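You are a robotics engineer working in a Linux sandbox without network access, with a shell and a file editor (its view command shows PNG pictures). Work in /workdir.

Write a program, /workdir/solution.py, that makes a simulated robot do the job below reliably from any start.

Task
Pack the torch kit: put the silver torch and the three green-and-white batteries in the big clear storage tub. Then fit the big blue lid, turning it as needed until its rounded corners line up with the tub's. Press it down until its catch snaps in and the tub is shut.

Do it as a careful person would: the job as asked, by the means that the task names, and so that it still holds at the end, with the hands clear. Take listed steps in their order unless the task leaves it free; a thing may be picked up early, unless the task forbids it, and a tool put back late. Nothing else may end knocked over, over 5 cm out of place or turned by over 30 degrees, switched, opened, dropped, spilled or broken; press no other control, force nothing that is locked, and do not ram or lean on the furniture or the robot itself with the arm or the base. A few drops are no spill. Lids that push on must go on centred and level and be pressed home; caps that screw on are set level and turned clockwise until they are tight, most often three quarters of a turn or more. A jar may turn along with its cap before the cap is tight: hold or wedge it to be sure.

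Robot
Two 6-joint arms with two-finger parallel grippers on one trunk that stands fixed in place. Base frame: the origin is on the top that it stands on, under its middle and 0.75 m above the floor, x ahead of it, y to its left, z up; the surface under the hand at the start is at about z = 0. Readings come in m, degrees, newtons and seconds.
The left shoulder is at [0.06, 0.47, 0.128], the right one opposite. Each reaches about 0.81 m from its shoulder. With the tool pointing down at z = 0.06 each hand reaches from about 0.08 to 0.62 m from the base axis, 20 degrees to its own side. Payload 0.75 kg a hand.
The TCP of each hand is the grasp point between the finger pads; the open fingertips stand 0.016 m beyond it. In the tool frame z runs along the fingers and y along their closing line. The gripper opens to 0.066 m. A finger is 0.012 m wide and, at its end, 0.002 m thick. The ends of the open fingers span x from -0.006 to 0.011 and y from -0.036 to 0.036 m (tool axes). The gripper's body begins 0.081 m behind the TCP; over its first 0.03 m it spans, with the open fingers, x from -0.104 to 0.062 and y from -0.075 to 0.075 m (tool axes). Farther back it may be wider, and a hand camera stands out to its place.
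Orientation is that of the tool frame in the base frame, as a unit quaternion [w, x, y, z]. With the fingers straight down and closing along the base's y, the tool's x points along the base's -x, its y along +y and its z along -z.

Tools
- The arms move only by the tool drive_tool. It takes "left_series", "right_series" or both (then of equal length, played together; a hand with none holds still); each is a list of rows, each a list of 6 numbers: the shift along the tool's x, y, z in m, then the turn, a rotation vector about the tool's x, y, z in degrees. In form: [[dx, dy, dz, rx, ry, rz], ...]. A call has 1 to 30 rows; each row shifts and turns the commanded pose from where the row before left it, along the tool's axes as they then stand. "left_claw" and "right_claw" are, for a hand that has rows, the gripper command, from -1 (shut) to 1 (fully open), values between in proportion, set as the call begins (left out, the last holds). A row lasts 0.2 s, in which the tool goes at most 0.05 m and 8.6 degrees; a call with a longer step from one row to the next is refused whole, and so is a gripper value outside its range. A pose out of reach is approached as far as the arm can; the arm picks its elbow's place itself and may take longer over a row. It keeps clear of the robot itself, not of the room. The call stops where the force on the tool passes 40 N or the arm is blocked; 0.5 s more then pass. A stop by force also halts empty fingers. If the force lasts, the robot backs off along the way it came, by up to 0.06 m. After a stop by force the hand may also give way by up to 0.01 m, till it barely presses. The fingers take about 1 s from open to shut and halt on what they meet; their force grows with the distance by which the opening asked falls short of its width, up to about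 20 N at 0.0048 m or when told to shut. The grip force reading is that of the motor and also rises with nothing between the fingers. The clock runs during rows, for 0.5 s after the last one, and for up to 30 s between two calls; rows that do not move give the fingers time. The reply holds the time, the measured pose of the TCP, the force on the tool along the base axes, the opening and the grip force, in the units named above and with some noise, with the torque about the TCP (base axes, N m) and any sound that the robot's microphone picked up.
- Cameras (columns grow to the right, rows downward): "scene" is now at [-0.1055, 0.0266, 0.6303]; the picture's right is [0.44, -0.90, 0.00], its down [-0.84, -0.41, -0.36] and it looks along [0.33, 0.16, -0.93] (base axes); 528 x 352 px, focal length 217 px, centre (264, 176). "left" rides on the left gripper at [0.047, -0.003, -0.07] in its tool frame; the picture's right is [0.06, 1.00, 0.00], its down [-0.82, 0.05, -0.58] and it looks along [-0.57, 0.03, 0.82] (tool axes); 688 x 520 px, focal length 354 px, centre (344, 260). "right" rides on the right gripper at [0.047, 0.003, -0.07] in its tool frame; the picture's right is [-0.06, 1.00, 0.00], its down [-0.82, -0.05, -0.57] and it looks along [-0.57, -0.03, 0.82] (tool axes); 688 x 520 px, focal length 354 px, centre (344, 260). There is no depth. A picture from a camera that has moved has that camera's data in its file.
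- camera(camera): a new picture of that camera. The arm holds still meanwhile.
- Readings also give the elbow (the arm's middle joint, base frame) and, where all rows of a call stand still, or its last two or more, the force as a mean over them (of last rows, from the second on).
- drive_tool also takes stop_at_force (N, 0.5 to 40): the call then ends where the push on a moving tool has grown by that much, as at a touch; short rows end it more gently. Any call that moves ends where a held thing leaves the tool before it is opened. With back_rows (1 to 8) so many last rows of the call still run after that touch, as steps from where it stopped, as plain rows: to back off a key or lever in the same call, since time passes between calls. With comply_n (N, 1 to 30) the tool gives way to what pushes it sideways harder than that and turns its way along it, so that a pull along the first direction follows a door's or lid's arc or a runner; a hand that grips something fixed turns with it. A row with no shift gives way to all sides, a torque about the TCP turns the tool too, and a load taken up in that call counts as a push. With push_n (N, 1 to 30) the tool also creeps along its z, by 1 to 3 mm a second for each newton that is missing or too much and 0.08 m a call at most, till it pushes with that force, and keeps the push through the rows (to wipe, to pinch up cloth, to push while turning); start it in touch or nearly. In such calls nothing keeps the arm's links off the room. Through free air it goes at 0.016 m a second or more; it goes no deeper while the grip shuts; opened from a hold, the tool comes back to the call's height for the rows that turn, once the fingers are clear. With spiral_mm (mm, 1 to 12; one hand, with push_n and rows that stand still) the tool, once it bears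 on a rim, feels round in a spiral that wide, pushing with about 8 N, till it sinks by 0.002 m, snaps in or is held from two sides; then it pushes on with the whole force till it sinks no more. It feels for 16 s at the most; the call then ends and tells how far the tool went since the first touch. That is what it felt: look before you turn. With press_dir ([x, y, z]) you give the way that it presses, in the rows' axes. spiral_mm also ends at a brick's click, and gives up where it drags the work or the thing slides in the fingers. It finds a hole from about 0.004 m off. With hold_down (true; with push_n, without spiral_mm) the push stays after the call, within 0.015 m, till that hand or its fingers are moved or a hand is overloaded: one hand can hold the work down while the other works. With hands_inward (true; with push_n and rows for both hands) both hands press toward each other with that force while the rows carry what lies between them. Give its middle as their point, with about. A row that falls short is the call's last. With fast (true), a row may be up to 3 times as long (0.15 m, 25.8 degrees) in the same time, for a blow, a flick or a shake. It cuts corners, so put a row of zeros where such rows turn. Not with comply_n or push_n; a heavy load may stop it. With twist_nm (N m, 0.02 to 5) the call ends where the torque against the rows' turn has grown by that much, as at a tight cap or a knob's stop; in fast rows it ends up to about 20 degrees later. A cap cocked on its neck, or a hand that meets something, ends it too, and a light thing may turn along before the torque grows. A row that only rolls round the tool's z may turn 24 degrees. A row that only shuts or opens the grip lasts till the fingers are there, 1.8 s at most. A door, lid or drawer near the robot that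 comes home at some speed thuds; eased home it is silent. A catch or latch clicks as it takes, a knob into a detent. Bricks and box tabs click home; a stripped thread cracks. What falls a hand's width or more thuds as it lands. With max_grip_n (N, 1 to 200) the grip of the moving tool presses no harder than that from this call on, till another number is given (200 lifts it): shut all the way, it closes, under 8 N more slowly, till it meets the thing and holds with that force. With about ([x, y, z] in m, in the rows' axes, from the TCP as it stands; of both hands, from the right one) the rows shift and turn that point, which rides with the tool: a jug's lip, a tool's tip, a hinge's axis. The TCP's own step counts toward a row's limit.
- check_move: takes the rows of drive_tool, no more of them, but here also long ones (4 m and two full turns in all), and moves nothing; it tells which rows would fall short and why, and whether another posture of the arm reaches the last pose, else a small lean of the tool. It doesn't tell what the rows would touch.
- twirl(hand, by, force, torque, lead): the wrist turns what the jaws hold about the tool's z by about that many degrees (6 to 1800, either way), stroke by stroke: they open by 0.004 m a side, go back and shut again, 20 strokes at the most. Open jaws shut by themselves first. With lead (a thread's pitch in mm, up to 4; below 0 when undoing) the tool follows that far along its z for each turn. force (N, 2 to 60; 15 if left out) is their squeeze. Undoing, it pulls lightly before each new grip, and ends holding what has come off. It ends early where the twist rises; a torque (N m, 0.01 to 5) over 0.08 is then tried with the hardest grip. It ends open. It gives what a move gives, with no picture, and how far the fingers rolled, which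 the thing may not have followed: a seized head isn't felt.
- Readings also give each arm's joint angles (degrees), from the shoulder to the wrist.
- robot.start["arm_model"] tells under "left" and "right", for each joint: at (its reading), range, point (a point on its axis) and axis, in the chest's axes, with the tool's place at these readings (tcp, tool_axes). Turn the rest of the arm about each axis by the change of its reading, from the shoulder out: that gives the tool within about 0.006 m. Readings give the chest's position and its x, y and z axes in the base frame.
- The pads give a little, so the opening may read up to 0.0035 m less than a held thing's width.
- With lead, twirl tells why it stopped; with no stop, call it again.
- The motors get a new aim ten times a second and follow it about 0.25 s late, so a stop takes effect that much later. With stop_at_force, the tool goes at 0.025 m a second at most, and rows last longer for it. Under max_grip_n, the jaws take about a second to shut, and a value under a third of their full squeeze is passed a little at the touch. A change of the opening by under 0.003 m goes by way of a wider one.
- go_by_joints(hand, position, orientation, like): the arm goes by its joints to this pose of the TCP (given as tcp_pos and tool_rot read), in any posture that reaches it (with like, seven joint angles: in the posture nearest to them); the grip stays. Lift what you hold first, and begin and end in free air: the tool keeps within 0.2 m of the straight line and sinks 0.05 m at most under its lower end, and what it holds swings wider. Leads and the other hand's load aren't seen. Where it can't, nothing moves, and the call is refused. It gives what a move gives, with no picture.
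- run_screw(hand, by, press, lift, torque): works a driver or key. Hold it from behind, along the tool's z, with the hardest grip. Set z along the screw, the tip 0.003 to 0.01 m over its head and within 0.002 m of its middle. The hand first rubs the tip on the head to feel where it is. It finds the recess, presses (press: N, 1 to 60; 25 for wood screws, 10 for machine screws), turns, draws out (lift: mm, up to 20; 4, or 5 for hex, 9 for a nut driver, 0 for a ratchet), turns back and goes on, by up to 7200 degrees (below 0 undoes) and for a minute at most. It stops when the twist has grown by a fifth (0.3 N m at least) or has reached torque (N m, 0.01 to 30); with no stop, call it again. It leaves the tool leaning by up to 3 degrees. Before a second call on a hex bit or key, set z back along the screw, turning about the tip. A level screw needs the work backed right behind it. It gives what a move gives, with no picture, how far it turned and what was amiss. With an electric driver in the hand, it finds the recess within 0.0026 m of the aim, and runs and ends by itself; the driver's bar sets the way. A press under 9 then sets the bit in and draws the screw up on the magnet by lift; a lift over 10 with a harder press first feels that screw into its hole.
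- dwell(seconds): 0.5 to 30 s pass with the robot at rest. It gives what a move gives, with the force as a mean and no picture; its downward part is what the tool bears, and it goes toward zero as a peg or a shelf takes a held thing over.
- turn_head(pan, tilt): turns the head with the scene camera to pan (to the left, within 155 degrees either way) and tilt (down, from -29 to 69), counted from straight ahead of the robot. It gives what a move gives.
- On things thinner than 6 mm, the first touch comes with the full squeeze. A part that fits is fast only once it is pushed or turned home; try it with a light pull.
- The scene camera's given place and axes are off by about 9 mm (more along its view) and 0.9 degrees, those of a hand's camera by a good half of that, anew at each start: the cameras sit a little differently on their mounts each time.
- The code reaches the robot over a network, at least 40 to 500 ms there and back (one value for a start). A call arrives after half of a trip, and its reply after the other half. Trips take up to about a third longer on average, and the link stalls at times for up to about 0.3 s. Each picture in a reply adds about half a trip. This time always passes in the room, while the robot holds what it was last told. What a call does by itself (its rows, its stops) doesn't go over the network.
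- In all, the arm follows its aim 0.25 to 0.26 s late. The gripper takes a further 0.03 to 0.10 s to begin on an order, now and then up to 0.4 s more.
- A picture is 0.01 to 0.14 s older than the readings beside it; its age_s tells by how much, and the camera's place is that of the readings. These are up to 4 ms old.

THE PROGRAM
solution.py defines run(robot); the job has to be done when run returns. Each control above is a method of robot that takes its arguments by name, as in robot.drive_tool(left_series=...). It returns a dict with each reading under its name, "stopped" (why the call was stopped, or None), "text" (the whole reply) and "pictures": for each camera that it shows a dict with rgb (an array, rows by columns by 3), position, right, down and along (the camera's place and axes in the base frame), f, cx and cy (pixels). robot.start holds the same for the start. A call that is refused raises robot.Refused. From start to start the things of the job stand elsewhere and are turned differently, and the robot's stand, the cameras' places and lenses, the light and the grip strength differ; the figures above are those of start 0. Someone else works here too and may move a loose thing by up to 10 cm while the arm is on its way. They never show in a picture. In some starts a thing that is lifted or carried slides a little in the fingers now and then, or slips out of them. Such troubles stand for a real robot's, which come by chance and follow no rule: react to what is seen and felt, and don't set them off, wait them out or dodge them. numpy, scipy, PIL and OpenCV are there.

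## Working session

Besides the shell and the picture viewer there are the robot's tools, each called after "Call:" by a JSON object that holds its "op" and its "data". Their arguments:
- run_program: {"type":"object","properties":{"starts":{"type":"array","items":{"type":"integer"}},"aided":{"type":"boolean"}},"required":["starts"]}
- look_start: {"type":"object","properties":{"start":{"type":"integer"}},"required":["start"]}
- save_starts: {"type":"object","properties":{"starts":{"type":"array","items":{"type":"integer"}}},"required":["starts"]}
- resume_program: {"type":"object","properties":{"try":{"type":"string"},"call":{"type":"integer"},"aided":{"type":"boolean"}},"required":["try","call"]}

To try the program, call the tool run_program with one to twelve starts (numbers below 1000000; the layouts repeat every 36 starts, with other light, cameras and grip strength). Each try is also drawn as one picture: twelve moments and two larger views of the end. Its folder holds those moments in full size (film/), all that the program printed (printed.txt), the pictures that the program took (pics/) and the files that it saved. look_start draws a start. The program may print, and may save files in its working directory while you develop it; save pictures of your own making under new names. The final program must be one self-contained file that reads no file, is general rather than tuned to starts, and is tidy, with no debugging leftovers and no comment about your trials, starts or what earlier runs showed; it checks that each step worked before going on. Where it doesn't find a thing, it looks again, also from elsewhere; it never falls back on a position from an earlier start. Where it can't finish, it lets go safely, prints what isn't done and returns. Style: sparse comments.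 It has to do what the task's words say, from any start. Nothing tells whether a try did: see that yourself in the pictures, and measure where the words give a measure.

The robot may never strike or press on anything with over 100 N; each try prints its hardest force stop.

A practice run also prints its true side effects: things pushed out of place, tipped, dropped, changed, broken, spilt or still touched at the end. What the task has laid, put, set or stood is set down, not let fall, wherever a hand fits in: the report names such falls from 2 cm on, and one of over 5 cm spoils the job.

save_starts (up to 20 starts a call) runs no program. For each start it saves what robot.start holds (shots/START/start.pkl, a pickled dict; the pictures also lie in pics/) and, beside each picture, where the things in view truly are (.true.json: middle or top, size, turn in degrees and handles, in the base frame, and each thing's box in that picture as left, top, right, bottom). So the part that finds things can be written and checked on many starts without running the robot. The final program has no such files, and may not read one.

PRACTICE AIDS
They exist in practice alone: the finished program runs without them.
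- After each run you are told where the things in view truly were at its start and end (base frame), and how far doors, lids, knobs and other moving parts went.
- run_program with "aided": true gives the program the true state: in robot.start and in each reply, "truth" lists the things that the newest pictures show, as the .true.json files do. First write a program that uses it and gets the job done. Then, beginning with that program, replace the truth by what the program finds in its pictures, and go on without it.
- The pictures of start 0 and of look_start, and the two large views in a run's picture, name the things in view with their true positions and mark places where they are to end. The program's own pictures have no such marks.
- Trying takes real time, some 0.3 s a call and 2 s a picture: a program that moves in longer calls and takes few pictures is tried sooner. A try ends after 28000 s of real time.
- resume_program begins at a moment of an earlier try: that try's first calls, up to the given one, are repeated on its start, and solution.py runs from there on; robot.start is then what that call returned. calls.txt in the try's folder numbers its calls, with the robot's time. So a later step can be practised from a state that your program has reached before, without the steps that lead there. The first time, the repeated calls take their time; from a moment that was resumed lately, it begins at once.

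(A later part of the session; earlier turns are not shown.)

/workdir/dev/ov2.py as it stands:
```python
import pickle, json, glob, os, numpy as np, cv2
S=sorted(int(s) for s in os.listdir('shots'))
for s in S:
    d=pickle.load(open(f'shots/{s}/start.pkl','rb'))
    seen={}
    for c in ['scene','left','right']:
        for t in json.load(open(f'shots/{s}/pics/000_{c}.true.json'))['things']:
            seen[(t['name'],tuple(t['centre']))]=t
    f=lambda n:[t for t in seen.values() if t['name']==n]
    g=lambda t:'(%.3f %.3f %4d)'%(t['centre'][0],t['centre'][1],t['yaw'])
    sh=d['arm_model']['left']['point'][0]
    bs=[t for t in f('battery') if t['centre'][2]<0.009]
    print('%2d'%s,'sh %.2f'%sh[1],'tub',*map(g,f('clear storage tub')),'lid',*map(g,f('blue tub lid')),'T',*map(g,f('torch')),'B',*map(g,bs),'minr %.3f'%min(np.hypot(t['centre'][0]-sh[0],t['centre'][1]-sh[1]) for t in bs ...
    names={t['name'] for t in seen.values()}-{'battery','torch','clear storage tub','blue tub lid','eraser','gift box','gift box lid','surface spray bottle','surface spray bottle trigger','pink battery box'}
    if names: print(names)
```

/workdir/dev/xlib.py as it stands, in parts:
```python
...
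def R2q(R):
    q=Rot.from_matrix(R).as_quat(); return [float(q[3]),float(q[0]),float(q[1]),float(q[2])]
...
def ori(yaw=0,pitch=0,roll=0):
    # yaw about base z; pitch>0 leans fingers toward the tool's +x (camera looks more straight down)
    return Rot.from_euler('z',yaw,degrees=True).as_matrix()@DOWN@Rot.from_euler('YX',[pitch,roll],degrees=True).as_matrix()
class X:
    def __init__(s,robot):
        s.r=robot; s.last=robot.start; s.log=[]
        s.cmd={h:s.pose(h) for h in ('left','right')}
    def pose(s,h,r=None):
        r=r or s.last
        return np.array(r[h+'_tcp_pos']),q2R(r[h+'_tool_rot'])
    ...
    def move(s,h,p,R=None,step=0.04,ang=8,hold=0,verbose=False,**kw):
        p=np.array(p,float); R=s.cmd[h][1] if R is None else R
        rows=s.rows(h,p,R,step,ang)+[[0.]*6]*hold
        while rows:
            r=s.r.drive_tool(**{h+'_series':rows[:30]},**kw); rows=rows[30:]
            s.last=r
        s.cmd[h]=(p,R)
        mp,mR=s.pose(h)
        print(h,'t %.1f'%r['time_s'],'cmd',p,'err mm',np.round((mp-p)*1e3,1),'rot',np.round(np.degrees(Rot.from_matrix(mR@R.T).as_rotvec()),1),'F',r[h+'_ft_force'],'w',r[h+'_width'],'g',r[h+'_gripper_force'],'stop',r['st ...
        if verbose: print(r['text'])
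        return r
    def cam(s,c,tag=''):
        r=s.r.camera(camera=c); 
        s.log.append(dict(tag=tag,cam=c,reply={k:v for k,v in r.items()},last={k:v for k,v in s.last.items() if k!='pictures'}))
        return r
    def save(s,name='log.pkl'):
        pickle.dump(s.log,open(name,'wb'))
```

Call:
{"op": "run_program", "data": {"starts": [1], "aided": true}}

```text
start 1: the program ran to its end; ended at 52 s after 315 calls; force stops 0; side effects: none; picture: runs/004_start1/film.png
truly, at the start (base frame, m): torch middle [0.231, 0.256, 0.022], turned -16.0 degrees; clear storage tub middle [0.191, 0.07, 0.054], turned -90.0 degrees; battery middle [0.047, 0.389, 0.007], turned 8.0 degrees; battery middle [0.309, 0.468, 0.007], turned -41.0 degrees; battery middle [0.184, 0.393, 0.007], turned 54.0 degrees; blue tub lid middle [0.191, -0.22, 0.007], turned -90.0 degrees; eraser middle [0.241, 0.45, 0.006], turned -90.0 degrees
truly, at the end (base frame, m): torch middle [0.231, 0.256, 0.022], turned -16.0 degrees; clear storage tub middle [0.191, 0.07, 0.054], turned -90.0 degrees; battery middle [0.047, 0.389, 0.007], turned 8.0 degrees; battery middle [0.309, 0.468, 0.007], turned -41.0 degrees; battery middle [0.184, 0.393, 0.007], turned 54.0 degrees; eraser middle [0.241, 0.45, 0.006], turned -90.0 degrees; blue tub lid middle [0.191, -0.22, 0.007], turned -90.0 degrees; surface spray bottle trigger middle [0.294, 0.62, 0.18], turned to -0.0 degrees (shut 0.0, open 20.0); surface spray bottle middle [0.325, 0.62, 0.112], turned 0.0 degrees
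truly, parts that move: surface spray bottle trigger turns from 0 (shut) to 20 (open) degrees: -0 at the start, -0 to -0 on the way, -0 at the end
5b  115b  117b 
  z 0.05 126b  119b  122b  123b  125b  126b  126b  126b 
  z 0.09 119b  119b  122b  125b  126b  126b  126b  124b 
claw 1 az -90 spin 45
  z 0.012 170b  160b  150b  139b  138b  136b  135b  134b 
  z 0.04 170b  156b  147b  143b  143b  141b  139b  135b 
claw 1 az -90 spin 90
  z 0.012  -2b  158b  150b  143b  140b  138b  138b  134b 
  z 0.04 167b  159b  150b  145b  144b  142b  139b  135b 
claw 1 az 0 spin 0
  z 0.012 161b  127b  119b  114b  110b  107b  101b   96b 
  z 0.025 137b  127b  120b  118b  117b  117b  117b  119b 
  z 0.05 128b  122b  125b  126b  128b  129b  129b  129b 
  z 0.09 121b  122b  125b  127b  128b  129b  127b  126b 
claw 1 az 0 spin 45
  z 0.012 169b  160b  150b  139b  137b  135b  135b  134b 
  z 0.04 167b  155b  147b  143b  143b  140b  138b  135b 
claw 1 az 0 spin 90
  z 0.012  -2b  160b  152b  144b  141b  139b  139b  135b 
  z 0.04 169b  160b  152b  146b  145b  143b  140b  136b 
left t 25.2 cmd [0.2  0.3  0.22] err mm [ 0.8  0.7 -2.6] rot [-0.3  0.2  0.4] F [1.0, -1.9, -3.4] w 0.026 g 0.0 stop None pics []
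claw -0.2 az -90 spin 0
  z 0.012 163b  126b  118b  113b  110b  106b  102b   98b 
  z 0.025 136b  127b  119b  118b  117b  116b  117b  119b 
  z 0.05 129b  120b  123b  125b  126b  127b  127b  127b 
  z 0.09 120b  120b  124b  126b  127b  128b  127b  126b 
claw -0.2 az -90 spin 45
  z 0.012 169b  146b  137b  126b  123b  120b  118b  117b 
  z 0.04 154b  143b  135b  129b  130b  130b  130b  128b 
claw -0.2 az -90 spin 90
  z 0.012  -2b  138b  132b  125b  122b  119b  116b  115b 
  z 0.04 147b  139b  132b  128b  129b  129b  128b  127b 
claw -0.2 az 0 spin 0
  z 0.012 161b  128b  120b  115b  111b  108b  103b   98b 
  z 0.025 138b  128b  121b  119b  118b  117b  117b  119b 
  z 0.05 129b  123b  124b  125b  127b  128b  128b  128b 
  z 0.09 120b  121b  124b  126b  128b  128b  126b  125b 
claw -0.2 az 0 spin 45
  z 0.012 164b  144b  135b  125b  123b  119b  117b  116b 
  z 0.04 152b  140b  133b  128b  130b  129b  129b  128b 
claw -0.2 az 0 spin 90
  z 0.012  -2b  140b  133b  126b  123b  120b  117b  115b 
  z 0.04 150b  140b  133b  129b  130b  130b  130b  128b 
az -135  -2b  167b  154b  141b  129b  118b  108b  100b 
az -115 171b  129b  121b  116b  113b  110b  105b  100b 
az -70 155b  124b  116b  111b  108b  105b  101b   97b 
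az -45 166b  131b  123b  118b  115b  111b  107b  103b 
az -20 165b  131b  123b  118b  115b  111b  107b  103b 
az 20 172b  135b  126b  121b  118b  114b  108b  103b 
az 40  -2b  135b  127b  122b  118b  114b  109b  103b
```

```bash
cd /workdir; cat > dev/crop.py <<'E'
import sys, cv2, numpy as np
# crop.py out  file x0 y0 x1 y1 scale gamma [file ...]
a=sys.argv[2:]; ims=[]
while a:
    f,x0,y0,x1,y1,sc,g=a[:7]; a=a[7:]
    im=cv2.imread(f)[int(y0):int(y1),int(x0):int(x1)]
    im=(255*(im/255.)**float(g)).astype(np.uint8)
    ims.append(cv2.resize(im,None,fx=float(sc),fy=float(sc),interpolation=cv2.INTER_CUBIC))
H=max(i.shape[0] for i in ims)
cv2.imwrite(sys.argv[1],np.hstack([cv2.copyMakeBorder(i,0,H-i.shape[0],0,4,0) for i in ims]))
E
P=runs/003_start1/pics; python3 dev/crop.py dev/m.png $P/002_right.png 200 50 530 380 2.2 0.6 $P/018_left.png 135 45 475 385 2.2 0.8 shots/3/pics/000_scene.png 70 20 210 130 3.5 0.5; ls runs/003_start1/film; python3 -c "
import cv2; print(cv2.imread('runs/003_start1/film.png').shape, cv2.imread('runs/003_start1/film/03_14s.png').shape)"
```

```text
00_0s.png
01_7s.png
02_7s.png
03_14s.png
04_19s.png
05_19s.png
06_25s.png
07_25s.png
08_29s.png
09_34s.png
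10_34s.png
11_34s.png
(1000, 1280, 3) (400, 640, 3)
```

View /workdir/dev/m.png

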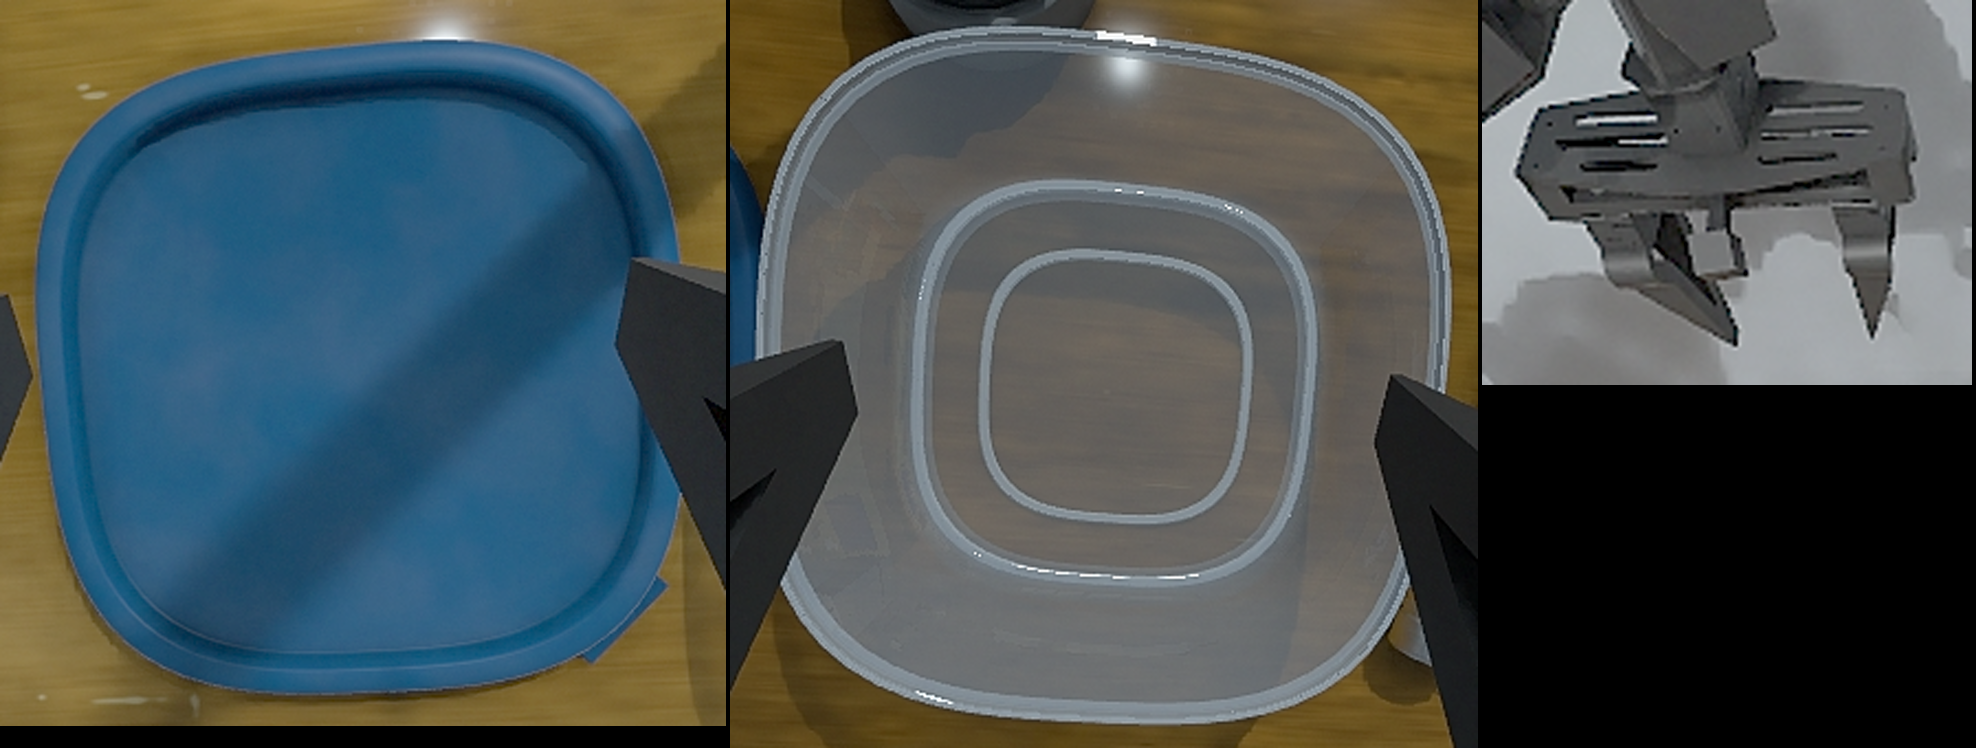

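View /workdir/runs/003_start1/film.png

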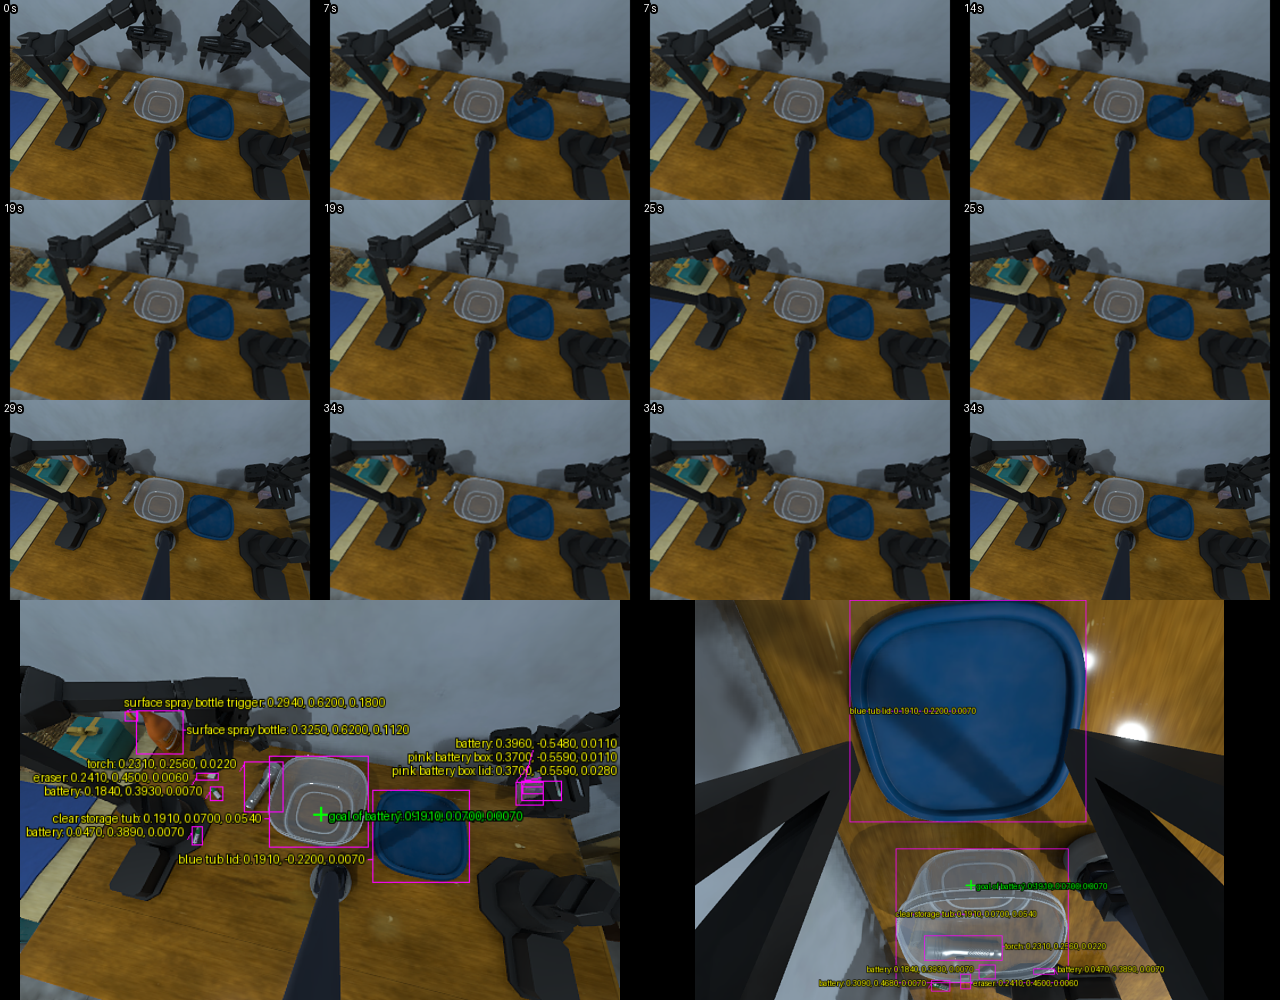

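Call:
{"op": "save_starts", "data": {"starts": [37,73,109,36,84,1009]}}

```text
shots/37: start.pkl, pics/000_scene.true.json, pics/000_right.true.json, pics/000_left.true.json
shots/73: start.pkl, pics/000_scene.true.json, pics/000_right.true.json, pics/000_left.true.json
shots/109: start.pkl, pics/000_scene.true.json, pics/000_right.true.json, pics/000_left.true.json
shots/36: start.pkl, pics/000_scene.true.json, pics/000_right.true.json, pics/000_left.true.json
shots/84: start.pkl, pics/000_scene.true.json, pics/000_right.true.json, pics/000_left.true.json
shots/1009: start.pkl, pics/000_scene.true.json, pics/000_right.true.json, pics/000_left.true.json
```

```bash
cd /workdir; python3 dev/ov2.py | grep -E "^( 0| 1|36|37|73|109|48|84|1009) "; cat > dev/fit0.py <<'E'
import pickle, numpy as np, cv2, json
from scipy.optimize import least_squares
from scipy.spatial.transform import Rotation as Rot
np.set_printoptions(precision=4, suppress=True, linewidth=200)
L=pickle.load(open('runs/003_start1/log.pkl','rb'))
def axes(p): return np.array([p['right'],p['down'],p['along']]).T
def plane(p,uv,z,d=np.zeros(6)):
    R=Rot.from_rotvec(d[3:]).as_matrix()@axes(p); o=p['position']+d[:3]
    v=np.c_[(uv[:,0]-p['cx'])/p['f'],(uv[:,1]-p['cy'])/p['f'],np.ones(len(uv))]@R.T
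    return o+v*((z-o[2])/v[:,2])[:,None]
p=L[0]['reply']['pictures']['right']; im=p['rgb'].astype(float)
m=((im[...,2]-im[...,0])>15).astype(np.uint8)
m=cv2.morphologyEx(m,cv2.MORPH_OPEN,np.ones((3,3)))
cs,_=cv2.findContours(m,cv2.RETR_EXTERNAL,cv2.CHAIN_APPROX_NONE)
cs=[c for c in cs if cv2.pointPolygonTest(c,(350,220),False)>0]
c=cs[0][:,0].astype(float)+0.5
c=c[~((c[:,0]>455)&(c[:,1]>160))]
def res(q):
    P=plane(p,c,0.005,q[:6])-[0.191,-0.22,0]
    n=q[6]
    r=(np.abs(P[:,0])**n+np.abs(P[:,1])**n)**(1/n)
    return (r-0.128)*1000
s=least_squares(res,[0,0,0,0,0,0,4.],loss='soft_l1',x_scale=[.01]*6+[1])
print(s.x[:3]*1000,np.degrees(s.x[3:6]),s.x[6],np.std(s.fun))
P=plane(p,c,0.005,s.x[:6])-[0.191,-0.22,0]
a=np.degrees(np.arctan2(P[:,1],P[:,0]))
for k in range(-180,180,10):
    w=(a>=k)&(a<k+10)
    if w.any(): print(k,round(s.fun[w].mean(),2),end='; ')
E
python3 dev/fit0.py
```

```text
 0 sh 0.47 tub (0.247 0.041  -93) lid (0.173 -0.270  -90) T (0.141 0.281   89) B (0.058 0.320 -109) (0.225 0.232  167) (0.156 0.462  139) minr 0.096 spray 0.325 0.570
 1 sh 0.47 tub (0.191 0.070  -90) lid (0.191 -0.220  -90) T (0.231 0.256  -16) B (0.047 0.389    8) (0.309 0.468  -41) (0.184 0.393   54) minr 0.082 spray
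36 sh 0.47 tub (0.247 0.041  -93) lid (0.173 -0.270  -90) T (0.141 0.281   89) B (0.058 0.320 -109) (0.225 0.232  167) (0.156 0.462  139) minr 0.096 spray
37 sh 0.47 tub (0.191 0.070  -90) lid (0.191 -0.220  -90) T (0.231 0.256  -16) B (0.047 0.389    8) (0.309 0.468  -41) (0.184 0.393   54) minr 0.082 spray
48 sh 0.47 tub (0.229 0.050    3) lid T (0.143 0.242  -12) B (0.069 0.345  -12) (0.139 0.343  -99) (0.232 0.360    6) minr 0.125 spray 0.269 0.516
73 sh 0.47 tub (0.191 0.070  -90) lid (0.191 -0.220  -90) T (0.231 0.256  -16) B (0.047 0.389    8) (0.309 0.468  -41) (0.184 0.393   54) minr 0.082 spray
84 sh 0.47 tub (0.229 0.050    3) lid T (0.143 0.242  -12) B (0.069 0.345  -12) (0.139 0.343  -99) (0.232 0.360    6) minr 0.125 spray 0.268 0.515
109 sh 0.47 tub (0.191 0.070  -90) lid (0.191 -0.220  -90) T (0.231 0.256  -16) B (0.047 0.389    8) (0.309 0.468  -41) (0.184 0.393   54) minr 0.082 spray
1009 sh 0.47 tub (0.191 0.070  -90) lid (0.191 -0.220  -90) T (0.231 0.256  -16) B (0.047 0.389    8) (0.309 0.468  -41) (0.184 0.393   54) minr 0.082 spray
[  7.0464   3.5558 -11.3346] [-2.3745 -0.2125 -0.9526] 3.0998200834212444 0.27087821386946753
-180 -0.05; -170 0.03; -160 0.02; -150 0.11; -140 0.12; -130 -0.07; -120 -0.04; -110 0.06; -100 -0.09; -90 -0.07; -80 -0.16; -70 -0.0; -60 0.08; -50 0.02; -40 0.01; -30 -0.04; -20 -0.08; -10 0.02; 0 0.28; 10 -0.01; 20 -0.0; 30 -0.16; 100 0.17; 110 -0.02; 120 -0.09; 130 -0.07; 140 -0.06; 150 0.03; 160 0.22; 170 -0.07; 
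```

```bash
cd /workdir; cat > dev/e3.py <<'E'
def run(robot):
    x=X(robot)
    h='right'
    def servo(p,R,n=3):
        p=np.array(p)
        x.move(h,p,R)
        for i in range(n):
            mp,mR=x.pose(h)
            if np.linalg.norm(mp-p)<0.001: break
            x.move(h,x.cmd[h][0]+p-mp,R@mR.T@x.cmd[h][1])
    def probe(px,py,tag):
        print('== probe',tag)
        servo([px,py,0.045],ori(0))
        p=x.cmd[h][0].copy()
        for z in np.arange(0.009,0.046,0.004):
            x.move(h,p-[0,0,z],step=0.004)
        x.cam(h,tag)
        x.move(h,p)
    x.move(h,[0.25,-0.35,0.1],ori(0),right_claw=-1)
    x.cam(h,'closed')
    probe(0.22,-0.385,'table')
    probe(0.2,-0.30,'panel')
    probe(0.2,-0.338,'rim')
    servo([0.22,-0.385,0.045],ori(0))
    r=robot.drive_tool(right_series=[[0,0,0.002,0,0,0]]*25,stop_at_force=10); print(r['text'])
    r=robot.drive_tool(right_series=[[0,0,0,0,0,0]]*3); print(r['text'])
    r=robot.drive_tool(right_series=[[0,0,-0.01,0,0,0]]*3); print(r['text'])
    r=robot.go_by_joints(hand=h,position=[0.191,-0.338,0.07],orientation=R2q(ori(0))); print(r['text'])
    x.last=r; x.cmd[h]=(np.array([0.191,-0.338,0.07]),ori(0))
    x.move(h,x.cmd[h][0],hold=5,right_claw=0.4)
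    x.cam(h,'above rim')
    servo([0.191,-0.338,0.04],ori(0))
    x.cam(h,'above rim 2')
    x.save()
E
cat dev/xlib.py dev/e3.py > solution.py
```

```text
(no output)
```

Call:
{"op": "run_program", "data": {"starts": [1], "aided": true}}

```text
start 1: the program ran to its end; ended at 66 s after 65 calls; force stops 6, the hardest at 56 N; side effects: none; picture: runs/006_start1/film.png
truly, at the start (base frame, m): torch middle [0.231, 0.256, 0.022], turned -16.0 degrees; clear storage tub middle [0.191, 0.07, 0.054], turned -90.0 degrees; battery middle [0.047, 0.389, 0.007], turned 8.0 degrees; battery middle [0.309, 0.468, 0.007], turned -41.0 degrees; battery middle [0.184, 0.393, 0.007], turned 54.0 degrees; blue tub lid middle [0.191, -0.22, 0.007], turned -90.0 degrees; eraser middle [0.241, 0.45, 0.006], turned -90.0 degrees
truly, at the end (base frame, m): torch middle [0.231, 0.256, 0.022], turned -16.0 degrees; clear storage tub middle [0.191, 0.07, 0.054], turned -90.0 degrees; battery middle [0.047, 0.389, 0.007], turned 8.0 degrees; battery middle [0.309, 0.468, 0.007], turned -41.0 degrees; battery middle [0.184, 0.393, 0.007], turned 54.0 degrees; blue tub lid middle [0.198, -0.211, 0.007], turned -90.0 degrees; battery middle [0.345, -0.538, 0.011], turned -90.0 degrees; pink battery box lid middle [0.37, -0.559, 0.028], turned to -0.0 degrees (shut 0.0, open 110.0); pink battery box middle [0.37, -0.559, 0.011], turned -90.0 degrees; battery middle [0.396, -0.548, 0.011], turned -89.0 degrees; battery middle [0.369, -0.585, 0.011], turned -93.0 degrees; eraser middle [0.241, 0.45, 0.006], turned -90.0 degrees
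truly, parts that move: pink battery box lid turns from 0 (shut) to 110 (open) degrees: -0 at the start, -0 to -0 on the way, -0 at the end
ool's z of: [140.0, -200.0]
chest position: [0.0001, -0.0, 0.128]
chest axes: [[1.0, 0.0, 0.0], [0.0, 1.0, 0.0], [0.0, 0.0, 1.0]]
head pan, tilt: [11.7, 62.0]
stops so far: 6, the hardest at 56 N
time_s: 58.3
left_tcp_pos: [0.2645, 0.1189, 0.2953]
left_tool_rot: [-0.002, 0.002, 1.0, 0.006]
left_ft_force: [-0.6, 0.3, 0.1]
left_ft_torque: [0.01, -0.05, -0.02]
left_width: 0.0662
left_gripper_force: 0.1
left_joint angles: [59.9, 12.2, 0.0, 61.1, -0.2, 107.5, 59.7]
left_elbow: [0.1208, 0.3654, 0.4106]
right_tcp_pos: [0.2153, -0.3881, 0.0419]
right_tool_rot: [-0.011, -0.001, 1.0, -0.008]
right_ft_force: [1.2, 1.4, -10.4]
right_ft_torque: [0.12, -0.22, 0.04]
right_width: 0.0001
right_gripper_force: 0.0
right_joint angles: [28.0, -21.2, 0.0, 149.9, -0.2, 52.9, 28.0]
right_elbow: [0.0123, -0.4977, 0.4281]
right joints allow a turn about the tool's z of: [140.0, -200.0]
chest position: [0.0001, -0.0, 0.128]
chest axes: [[1.0, 0.0, 0.0], [0.0, 1.0, 0.0], [0.0, 0.0, 1.0]]
head pan, tilt: [11.7, 62.0]
stops so far: 6, the hardest at 56 N
time_s: 59.5
left_tcp_pos: [0.2645, 0.1189, 0.2953]
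left_tool_rot: [-0.002, 0.002, 1.0, 0.006]
left_ft_force: [-0.4, -0.2, 0.2]
left_ft_torque: [0.0, 0.02, 0.01]
left_width: 0.0662
left_gripper_force: 0.1
left_joint angles: [59.9, 12.2, 0.0, 61.1, -0.2, 107.5, 59.7]
left_elbow: [0.1208, 0.3654, 0.4106]
right_tcp_pos: [0.1885, -0.3421, 0.0634]
right_tool_rot: [-0.009, -0.002, 1.0, -0.011]
right_ft_force: [1.8, 1.1, -10.2]
right_ft_torque: [0.15, -0.28, 0.08]
right_width: 0.0001
right_gripper_force: 0.0
right_joint angles: [45.1, -23.3, 0.0, 146.4, -0.2, 58.5, 44.9]
right_elbow: [0.016, -0.5143, 0.4268]
chest position: [0.0001, -0.0, 0.128]
chest axes: [[1.0, 0.0, 0.0], [0.0, 1.0, 0.0], [0.0, 0.0, 1.0]]
head pan, tilt: [11.7, 62.0]
stops so far: 6, the hardest at 56 N
right t 62.4 cmd [ 0.191 -0.338  0.07 ] err mm [-2.6 -4.  -6.2] rot [-1.3  1.   0.3] F [0.2, 1.7, 1.0] w 0.0457 g 0.1 stop None pics []
right t 63.4 cmd [ 0.191 -0.338  0.04 ] err mm [-0.1 -0.6  2.3] rot [-0.1  0.2  0. ] F [1.3, 0.7, 6.2] w 0.0457 g 0.0 stop None pics []
right t 64.3 cmd [ 0.1911 -0.3374  0.0377] err mm [0.1 0.4 0.9] rot [0. 0. 0.] F [0.8, -1.1, 6.9] w 0.0457 g 0.0 stop None pics []
right t 65.2 cmd [ 0.1909 -0.3384  0.0391] err mm [-0.6  0.5 -0.9] rot [-0.1 -0.1 -0. ] F [2.1, 4.0, 0.0] w 0.0457 g 0.1 stop None pics []
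right t 66.1 cmd [ 0.1916 -0.3385  0.0409] err mm [-2.3 -0.9 -2.5] rot [-0.6  0.2 -0.1] F [1.1, 2.7, -3.7] w 0.0457 g 0.0 stop None pics []
```

```bash
cd /workdir; R=$(ls -d runs/* | tail -1); echo $R; grep -v -E "^left_|^chest|^head|elbow" $R/printed.txt | cut -c1-170; ls $R/pics/*right.png
```

```text
runs/006_start1
right t 2.3 cmd [ 0.25 -0.35  0.1 ] err mm [ 1.1  3.6 -1.6] rot [0.  0.6 0. ] F [9.1, 5.7, 0.1] w 0.0 g 22.8 stop None pics []
== probe table
right t 3.6 cmd [ 0.22  -0.385  0.045] err mm [1.  2.5 0.2] rot [ 0.2  0.3 -0.1] F [9.2, 5.9, -1.1] w 0.0 g 22.3 stop None pics []
right t 4.5 cmd [ 0.219  -0.3875  0.0448] err mm [ 0.9  1.6 -0.9] rot [ 0.5  0.3 -0.2] F [10.5, 4.4, -0.5] w 0.0 g 22.3 stop None pics []
right t 5.3 cmd [ 0.2191 -0.3866  0.0459] err mm [ 0.3  1.2 -2. ] rot [ 0.5  0.2 -0. ] F [5.8, 2.0, -6.4] w 0.0 g 22.6 stop None pics []
right t 6.2 cmd [ 0.2197 -0.3862  0.047 ] err mm [-1.1  0.3 -2.9] rot [0.3 0.3 0.3] F [1.2, 2.2, -7.8] w 0.0 g 23.0 stop None pics []
right t 7.4 cmd [ 0.2197 -0.3862  0.038 ] err mm [2.9 2.4 3. ] rot [ 1.  -0.8  0.2] F [1.1, -1.0, 6.1] w 0.0 g 22.6 stop None pics []
right t 8.3 cmd [ 0.2197 -0.3862  0.034 ] err mm [2.9 2.5 3.9] rot [ 1.  -0.7  0.2] F [0.5, 1.0, 7.5] w 0.0 g 22.7 stop None pics []
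right t 9.3 cmd [ 0.2197 -0.3862  0.03  ] err mm [2.5 2.4 3.2] rot [ 1.  -0.7  0.3] F [0.2, 1.0, 7.5] w 0.0 g 22.8 stop None pics []
right t 10.2 cmd [ 0.2197 -0.3862  0.026 ] err mm [2.9 2.6 4.2] rot [ 1.  -0.7  0.2] F [-0.3, 1.2, 6.8] w 0.0 g 22.7 stop None pics []
right t 11.3 cmd [ 0.2197 -0.3862  0.022 ] err mm [3.1 2.8 4.1] rot [ 1.  -0.7  0.2] F [0.6, 1.3, 8.0] w 0.0 g 22.8 stop None pics []
right t 12.1 cmd [ 0.2197 -0.3862  0.018 ] err mm [3.6 2.9 3.9] rot [ 1.  -0.8  0.2] F [-0.1, 1.6, 6.7] w 0.0 g 22.7 stop None pics []
right t 13.2 cmd [ 0.2197 -0.3862  0.014 ] err mm [2.8 2.7 3.5] rot [ 1.  -0.7  0.2] F [1.4, 0.4, 7.1] w 0.0 g 23.1 stop None pics []
right t 14.0 cmd [ 0.2197 -0.3862  0.01  ] err mm [3.1 2.8 6.2] rot [ 1.  -0.7  0.2] F [-6.2, -2.0, 32.4] w 0.0 g 22.8 stop None pics []
right t 15.1 cmd [ 0.2197 -0.3862  0.006 ] err mm [ 2.8  3.1 10.3] rot [ 1.  -0.9  0.1] F [-0.8, -0.2, 0.2] w 0.0003 g 1.2 stop stopped in row 2 (right hand): the force o
right t 16.1 cmd [ 0.2197 -0.3862  0.002 ] err mm [ 2.8  3.2 14.1] rot [ 1.1 -0.9  0.1] F [-7.8, -3.5, 31.3] w 0.0 g 0.0 stop None pics []
right t 17.4 cmd [ 0.2197 -0.3862  0.047 ] err mm [-1.2  1.1  4.8] rot [0.6 0.1 0.1] F [2.2, 0.8, -9.0] w 0.0 g 0.0 stop None pics []
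== probe panel
right t 18.7 cmd [ 0.2   -0.3    0.045] err mm [ 0.9 -2.8 11.2] rot [ 0.8 -0.6  0.3] F [-5.1, -7.8, 0.3] w 0.0 g 0.2 stop None pics []
right t 19.5 cmd [ 0.1991 -0.2972  0.0338] err mm [ 1.9 -0.  13.2] rot [ 1.3 -1.   0.2] F [-1.8, -4.8, 3.9] w 0.0 g 0.0 stop None pics []
right t 20.4 cmd [ 0.1981 -0.3     0.0318] err mm [ 3.   2.3 13.1] rot [ 1.3 -1.4  0.1] F [-0.9, -3.2, 2.7] w 0.0 g 0.0 stop None pics []
right t 21.2 cmd [ 0.197  -0.3023  0.0319] err mm [ 4.   3.3 12.7] rot [ 1.3 -1.4 -0. ] F [0.2, 2.9, 2.3] w 0.0 g 0.0 stop None pics []
right t 22.5 cmd [ 0.197  -0.3023  0.0229] err mm [ 4.2  3.3 14.4] rot [ 1.1 -1.3 -0. ] F [0.4, 1.5, 6.3] w 0.0 g 0.0 stop None pics []
right t 23.3 cmd [ 0.197  -0.3023  0.0189] err mm [ 4.4  3.6 14.1] rot [ 1.1 -1.3 -0. ] F [0.5, 1.2, 7.1] w 0.0 g 0.0 stop None pics []
right t 24.4 cmd [ 0.197  -0.3023  0.0149] err mm [ 4.5  3.6 14.2] rot [ 1.1 -1.3 -0. ] F [0.5, 1.3, 7.5] w 0.0 g 0.0 stop None pics []
right t 25.2 cmd [ 0.197  -0.3023  0.0109] err mm [ 4.5  3.5 14.1] rot [ 1.1 -1.3 -0. ] F [0.2, 1.0, 6.5] w 0.0 g 0.0 stop None pics []
right t 26.3 cmd [ 0.197  -0.3023  0.0069] err mm [ 4.8  3.1 14.3] rot [ 1.1 -1.1  0.1] F [-0.5, 1.6, 7.2] w 0.0 g 0.1 stop None pics []
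right t 27.1 cmd [ 0.197  -0.3023  0.0029] err mm [ 4.7  3.1 17. ] rot [ 1.1 -1.3 -0. ] F [1.4, -2.0, 25.6] w 0.0 g 0.0 stop None pics []
right t 28.4 cmd [ 0.197  -0.3023 -0.0011] err mm [ 4.8  3.2 21.1] rot [ 1.3 -1.4  0.1] F [-2.1, -2.5, 7.5] w 0.0 g 0.0 stop stopped in row 2 (right hand): the force on t
right t 29.2 cmd [ 0.197  -0.3023 -0.0051] err mm [ 5.5  3.7 25.1] rot [ 1.5 -1.5  0.1] F [-2.9, -2.1, 20.8] w 0.0 g 0.0 stop None pics []
right t 30.3 cmd [ 0.197  -0.3023 -0.0091] err mm [ 6.2  4.7 29.1] rot [ 1.7 -1.6  0.1] F [-4.4, -5.4, 35.1] w 0.0 g 0.0 stop None pics []
right t 31.5 cmd [ 0.197  -0.3023 -0.0131] err mm [ 7.   5.6 33.3] rot [ 2.2 -1.9  0.2] F [-2.1, -1.1, 8.6] w 0.0 g 0.0 stop stopped in row 2 (right hand): the force on t
right t 32.8 cmd [ 0.197  -0.3023  0.0319] err mm [ 4.   2.  27.2] rot [ 1.4 -1.3  0.2] F [1.1, 1.0, -8.0] w 0.0 g 0.0 stop None pics []
== probe rim
right t 33.6 cmd [ 0.2   -0.338  0.045] err mm [ 6.2  7.7 30. ] rot [ 1.7 -1.7  0.2] F [7.5, 8.0, -1.9] w 0.0 g 0.1 stop None pics []
right t 34.5 cmd [ 0.1938 -0.3457  0.015 ] err mm [ 7.7  7.2 35.8] rot [ 2.7 -2.5  0.3] F [0.1, 0.8, 6.2] w 0.0 g 0.0 stop None pics []
right t 35.3 cmd [ 0.1923 -0.3452  0.0092] err mm [ 7.5  5.9 34.7] rot [ 2.5 -2.4  0. ] F [-0.1, -1.5, 6.2] w 0.0 g 0.1 stop None pics []
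right t 36.1 cmd [ 0.1925 -0.3439  0.0103] err mm [ 6.4  4.9 32.6] rot [ 2.1 -2.1 -0.1] F [-3.0, -4.4, 4.2] w 0.0 g 0.0 stop None pics []
right t 37.4 cmd [ 0.1925 -0.3439  0.0013] err mm [ 8.1  6.9 34.5] rot [ 2.4 -2.3  0. ] F [0.4, 0.3, 7.1] w 0.0 g 0.0 stop None pics []
right t 38.3 cmd [ 0.1925 -0.3439 -0.0027] err mm [ 8.4  6.9 34.8] rot [ 2.3 -2.3  0. ] F [0.3, 0.3, 6.9] w 0.0 g 0.1 stop None pics []
right t 39.3 cmd [ 0.1925 -0.3439 -0.0067] err mm [ 8.9  7.3 36.8] rot [ 2.4 -2.3  0. ] F [-3.4, -2.6, 24.9] w 0.0 g 0.0 stop None pics []
right t 40.4 cmd [ 0.1925 -0.3439 -0.0107] err mm [ 9.4  7.8 40.9] rot [ 2.6 -2.5  0. ] F [-0.6, 1.5, 5.8] w 0.0 g 0.1 stop stopped in row 1 (right hand): the force on th
right t 41.5 cmd [ 0.1925 -0.3439 -0.0147] err mm [10.1  8.4 44.8] rot [ 2.9 -2.7  0.2] F [-2.6, -0.7, 22.3] w 0.0 g 0.0 stop None pics []
right t 42.8 cmd [ 0.1925 -0.3439 -0.0187] err mm [11.3  9.9 48.8] rot [ 3.4 -3.   0.2] F [-0.5, 0.7, 7.0] w 0.0003 g 1.1 stop stopped in row 1 (right hand): the force on
right t 43.8 cmd [ 0.1925 -0.3439 -0.0227] err mm [12.  11.2 52.9] rot [ 3.7 -3.3  0.2] F [-2.9, -4.4, 20.3] w 0.0009 g 2.6 stop None pics []
right t 44.7 cmd [ 0.1925 -0.3439 -0.0267] err mm [13.8 12.5 56.9] rot [ 4.3 -3.8  0.2] F [-5.7, -7.3, 38.1] w 0.0003 g 1.2 stop None pics []
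right t 45.4 cmd [ 0.1925 -0.3439 -0.0307] err mm [13.9 12.5 61.1] rot [ 4.4 -3.7  0.3] F [-0.1, 1.8, 6.5] w 0.0003 g 1.2 stop stopped in row 1 (right hand): the force on
right t 46.4 cmd [ 0.1925 -0.3439 -0.0347] err mm [15.2 13.9 65.2] rot [ 4.6 -4.1  0.3] F [-1.3, -4.6, 19.8] w 0.0002 g 1.0 stop None pics []
right t 47.7 cmd [ 0.1925 -0.3439  0.0103] err mm [ 8.4  7.3 54.5] rot [ 3.7 -3.   0.3] F [0.8, 0.9, -9.1] w 0.0001 g 0.0 stop None pics []
right t 48.8 cmd [ 0.22  -0.385  0.045] err mm [ 7.1  7.3 53.5] rot [ 3.7 -2.6  0.5] F [1.1, 1.3, -9.0] w 0.0001 g 0.2 stop None pics []
right t 49.8 cmd [ 0.2129 -0.3923 -0.0085] err mm [14.2 12.8 61.6] rot [ 4.8 -4.4  0.1] F [1.7, -0.4, 5.4] w 0.0001 g 0.0 stop None pics []
right t 50.8 cmd [ 0.2058 -0.3978 -0.0166] err mm [14.3 13.1 60.4] rot [ 4.7 -4.2  0.2] F [-0.1, -1.5, 7.4] w 0.0001 g 0.0 stop None pics []
right t 51.6 cmd [ 0.2057 -0.3981 -0.0154] err mm [14.2 13.4 59. ] rot [ 4.5 -4.1  0.4] F [-0.1, -0.7, 3.5] w 0.0001 g 0.1 stop None pics []
time_s: 55.7
right_tcp_pos: [0.2204, -0.3848, 0.016]
right_tool_rot: [0.0, -0.001, 1.0, -0.002]
right_ft_force: [4.4, 1.3, 1.2]
right_ft_torque: [0.2, -0.19, -0.06]
right_width: 0.0001
right_gripper_force: 0.1
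right_joint angles: [28.2, -16.0, 0.0, 152.3, -0.2, 43.8, 28.1]
right joints allow a turn about the tool's z of: [140.0, -200.0]
stops so far: 6, the hardest at 56 N
stopped in row 17 (right hand): the force on the tool changed by as much as was asked; the commanded pose now lies on the row's line, as far along as the tool got
time_s: 57.0
right_tcp_pos: [0.2194, -0.3853, 0.0161]
right_tool_rot: [-0.003, -0.002, 1.0, -0.003]
right_ft_force: [1.9, 0.2, -2.6]
right_mean force: [3.0, 1.18, -2.22]
right_ft_torque: [0.13, -0.27, 0.03]
right_width: 0.0001
right_gripper_force: 0.1
right_joint angles: [28.2, -16.0, 0.0, 152.3, -0.2, 44.2, 28.1]
right joints allow a turn about the tool's z of: [140.0, -200.0]
stops so far: 6, the hardest at 56 N
time_s: 58.3
right_tcp_pos: [0.2153, -0.3881, 0.0419]
right_tool_rot: [-0.011, -0.001, 1.0, -0.008]
right_ft_force: [1.2, 1.4, -10.4]
right_ft_torque: [0.12, -0.22, 0.04]
right_width: 0.0001
right_gripper_force: 0.0
right_joint angles: [28.0, -21.2, 0.0, 149.9, -0.2, 52.9, 28.0]
right joints allow a turn about the tool's z of: [140.0, -200.0]
stops so far: 6, the hardest at 56 N
time_s: 59.5
right_tcp_pos: [0.1885, -0.3421, 0.0634]
right_tool_rot: [-0.009, -0.002, 1.0, -0.011]
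right_ft_force: [1.8, 1.1, -10.2]
right_ft_torque: [0.15, -0.28, 0.08]
right_width: 0.0001
right_gripper_force: 0.0
right_joint angles: [45.1, -23.3, 0.0, 146.4, -0.2, 58.5, 44.9]
stops so far: 6, the hardest at 56 N
right t 62.4 cmd [ 0.191 -0.338  0.07 ] err mm [-2.6 -4.  -6.2] rot [-1.3  1.   0.3] F [0.2, 1.7, 1.0] w 0.0457 g 0.1 stop None pics []
right t 63.4 cmd [ 0.191 -0.338  0.04 ] err mm [-0.1 -0.6  2.3] rot [-0.1  0.2  0. ] F [1.3, 0.7, 6.2] w 0.0457 g 0.0 stop None pics []
right t 64.3 cmd [ 0.1911 -0.3374  0.0377] err mm [0.1 0.4 0.9] rot [0. 0. 0.] F [0.8, -1.1, 6.9] w 0.0457 g 0.0 stop None pics []
right t 65.2 cmd [ 0.1909 -0.3384  0.0391] err mm [-0.6  0.5 -0.9] rot [-0.1 -0.1 -0. ] F [2.1, 4.0, 0.0] w 0.0457 g 0.1 stop None pics []
right t 66.1 cmd [ 0.1916 -0.3385  0.0409] err mm [-2.3 -0.9 -2.5] rot [-0.6  0.2 -0.1] F [1.1, 2.7, -3.7] w 0.0457 g 0.0 stop None pics []
runs/006_start1/pics/000_right.png
runs/006_start1/pics/002_right.png
runs/006_start1/pics/019_right.png
runs/006_start1/pics/038_right.png
runs/006_start1/pics/057_right.png
runs/006_start1/pics/071_right.png
runs/006_start1/pics/076_right.png
```

```bash
cd /workdir; python3 - <<'E'
s=open('dev/xlib.py').read()
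s=s.replace("""        s.cmd[h]=(p,R)
        mp,mR=s.pose(h)
        print(""","""        mp,mR=s.pose(h)
        s.calls.append(dict(h=h,p=p,R=R,frm=s.cmd[h],kw=kw,r={k:v for k,v in r.items() if k not in ('pictures','text')}))
        if r['stopped']:
            p0=s.cmd[h][0]; u=(p-p0)/max(1e-9,np.linalg.norm(p-p0))
            s.cmd[h]=(p0+u*((mp-p0)@u),R) if 'as much as' in r['stopped'] else (mp,mR)
        else: s.cmd[h]=(p,R)
        ex=[l for l in r['text'].split('\\n') if not l.startswith(('left','right','chest','head','time_s','stops so','stopped in'))]
        if ex: print('   >>',ex)
        if not s.quiet or r['stopped']: print(""").replace("s.log=[]","s.log=[]; s.calls=[]; s.quiet=False")
s=s.replace(",'pics',list(r.get('pictures',{})))",")").replace("'stop',r['stopped']","(r['stopped'] or '')[30:70]")
s=s.replace("pickle.dump(s.log,open(name,'wb'))","pickle.dump(s.log,open(name,'wb')); pickle.dump(s.calls,open('calls.pkl','wb'))")
s+='''    def servo(s,h,p,R,n=3,tol=0.0012,**kw):
        p=np.array(p); s.quiet=True
        s.move(h,p,R,**kw)
        for i in range(n):
            mp,mR=s.pose(h)
            if np.linalg.norm(mp-p)<tol: break
            s.move(h,s.cmd[h][0]+p-mp,R@mR.T@s.cmd[h][1])
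        s.quiet=False
        mp,mR=s.pose(h)
        print('servo',h,p,np.round((mp-p)*1e3,1),np.round(np.degrees(Rot.from_matrix(mR@R.T).as_rotvec()),1))
    def rel(s,h,d,**kw): return s.move(h,s.cmd[h][0]+d,**kw)
    def tr(s,r,*names):
        print('   truth',[(t['name'][:9],t['centre'],t['yaw'],t['tilt'],t['foot_top_z']) for t in r.get('truth',[]) if t['name'] in names])
'''
open('dev/xlib.py','w').write(s)
E
cat > dev/e4.py <<'E'
def run(robot):
    x=X(robot)
    h='right'
    N=('blue tub lid','clear storage tub')
    x.move('left',[0.2,0.28,0.2],ori(-90,-10))
    x.move(h,[0.191,-0.339,0.1],ori(0),right_claw=0.3)
    x.servo(h,[0.191,-0.339,0.04],ori(0))
    x.cam(h,'above rim')
    x.rel(h,[0,0,-0.03],step=0.002,stop_at_force=8)
    x.cam(h,'down')
    x.rel(h,[0,0,-0.0005],hold=6,right_claw=-1)
    x.tr(x.cam(h,'closed'),*N)
    x.rel(h,[0,0,0.03],step=0.005)
    x.tr(x.cam(h,'lifted'),*N)
    x.rel(h,[0,0,0.11],step=0.015)
    x.tr(x.cam('left','lifted'),*N)
    x.servo(h,[0.191,-0.049,0.165],ori(0),step=0.02)
    x.tr(x.cam('left','over'),*N); x.cam(h); x.cam('scene')
    x.rel(h,[0,0,-0.06],step=0.002,stop_at_force=8)
    x.tr(x.cam('left','on'),*N); x.cam(h); x.cam('scene')
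    x.rel(h,[0,0,0],hold=5,right_claw=0.1)
    x.tr(x.cam('left','released'),*N); x.cam(h)
    x.rel(h,[0,0,0.05])
    x.servo(h,[0.191,0.07,0.16],ori(0),right_claw=-0.9)
    x.tr(x.cam('left','released'),*N); x.cam('scene')
    x.rel(h,[0,0,-0.06],step=0.002,stop_at_force=8)
    for i in range(6):
        r=x.rel(h,[0,0,-0.003],step=0.002)
        if r['stopped']: break
    x.tr(x.cam('left','pressed'),*N)
    x.rel(h,[0,0,0.06])
    x.tr(x.cam('scene'),*N)
    x.save()
E
cat dev/xlib.py dev/e4.py > solution.py
```

```text
(no output)
```

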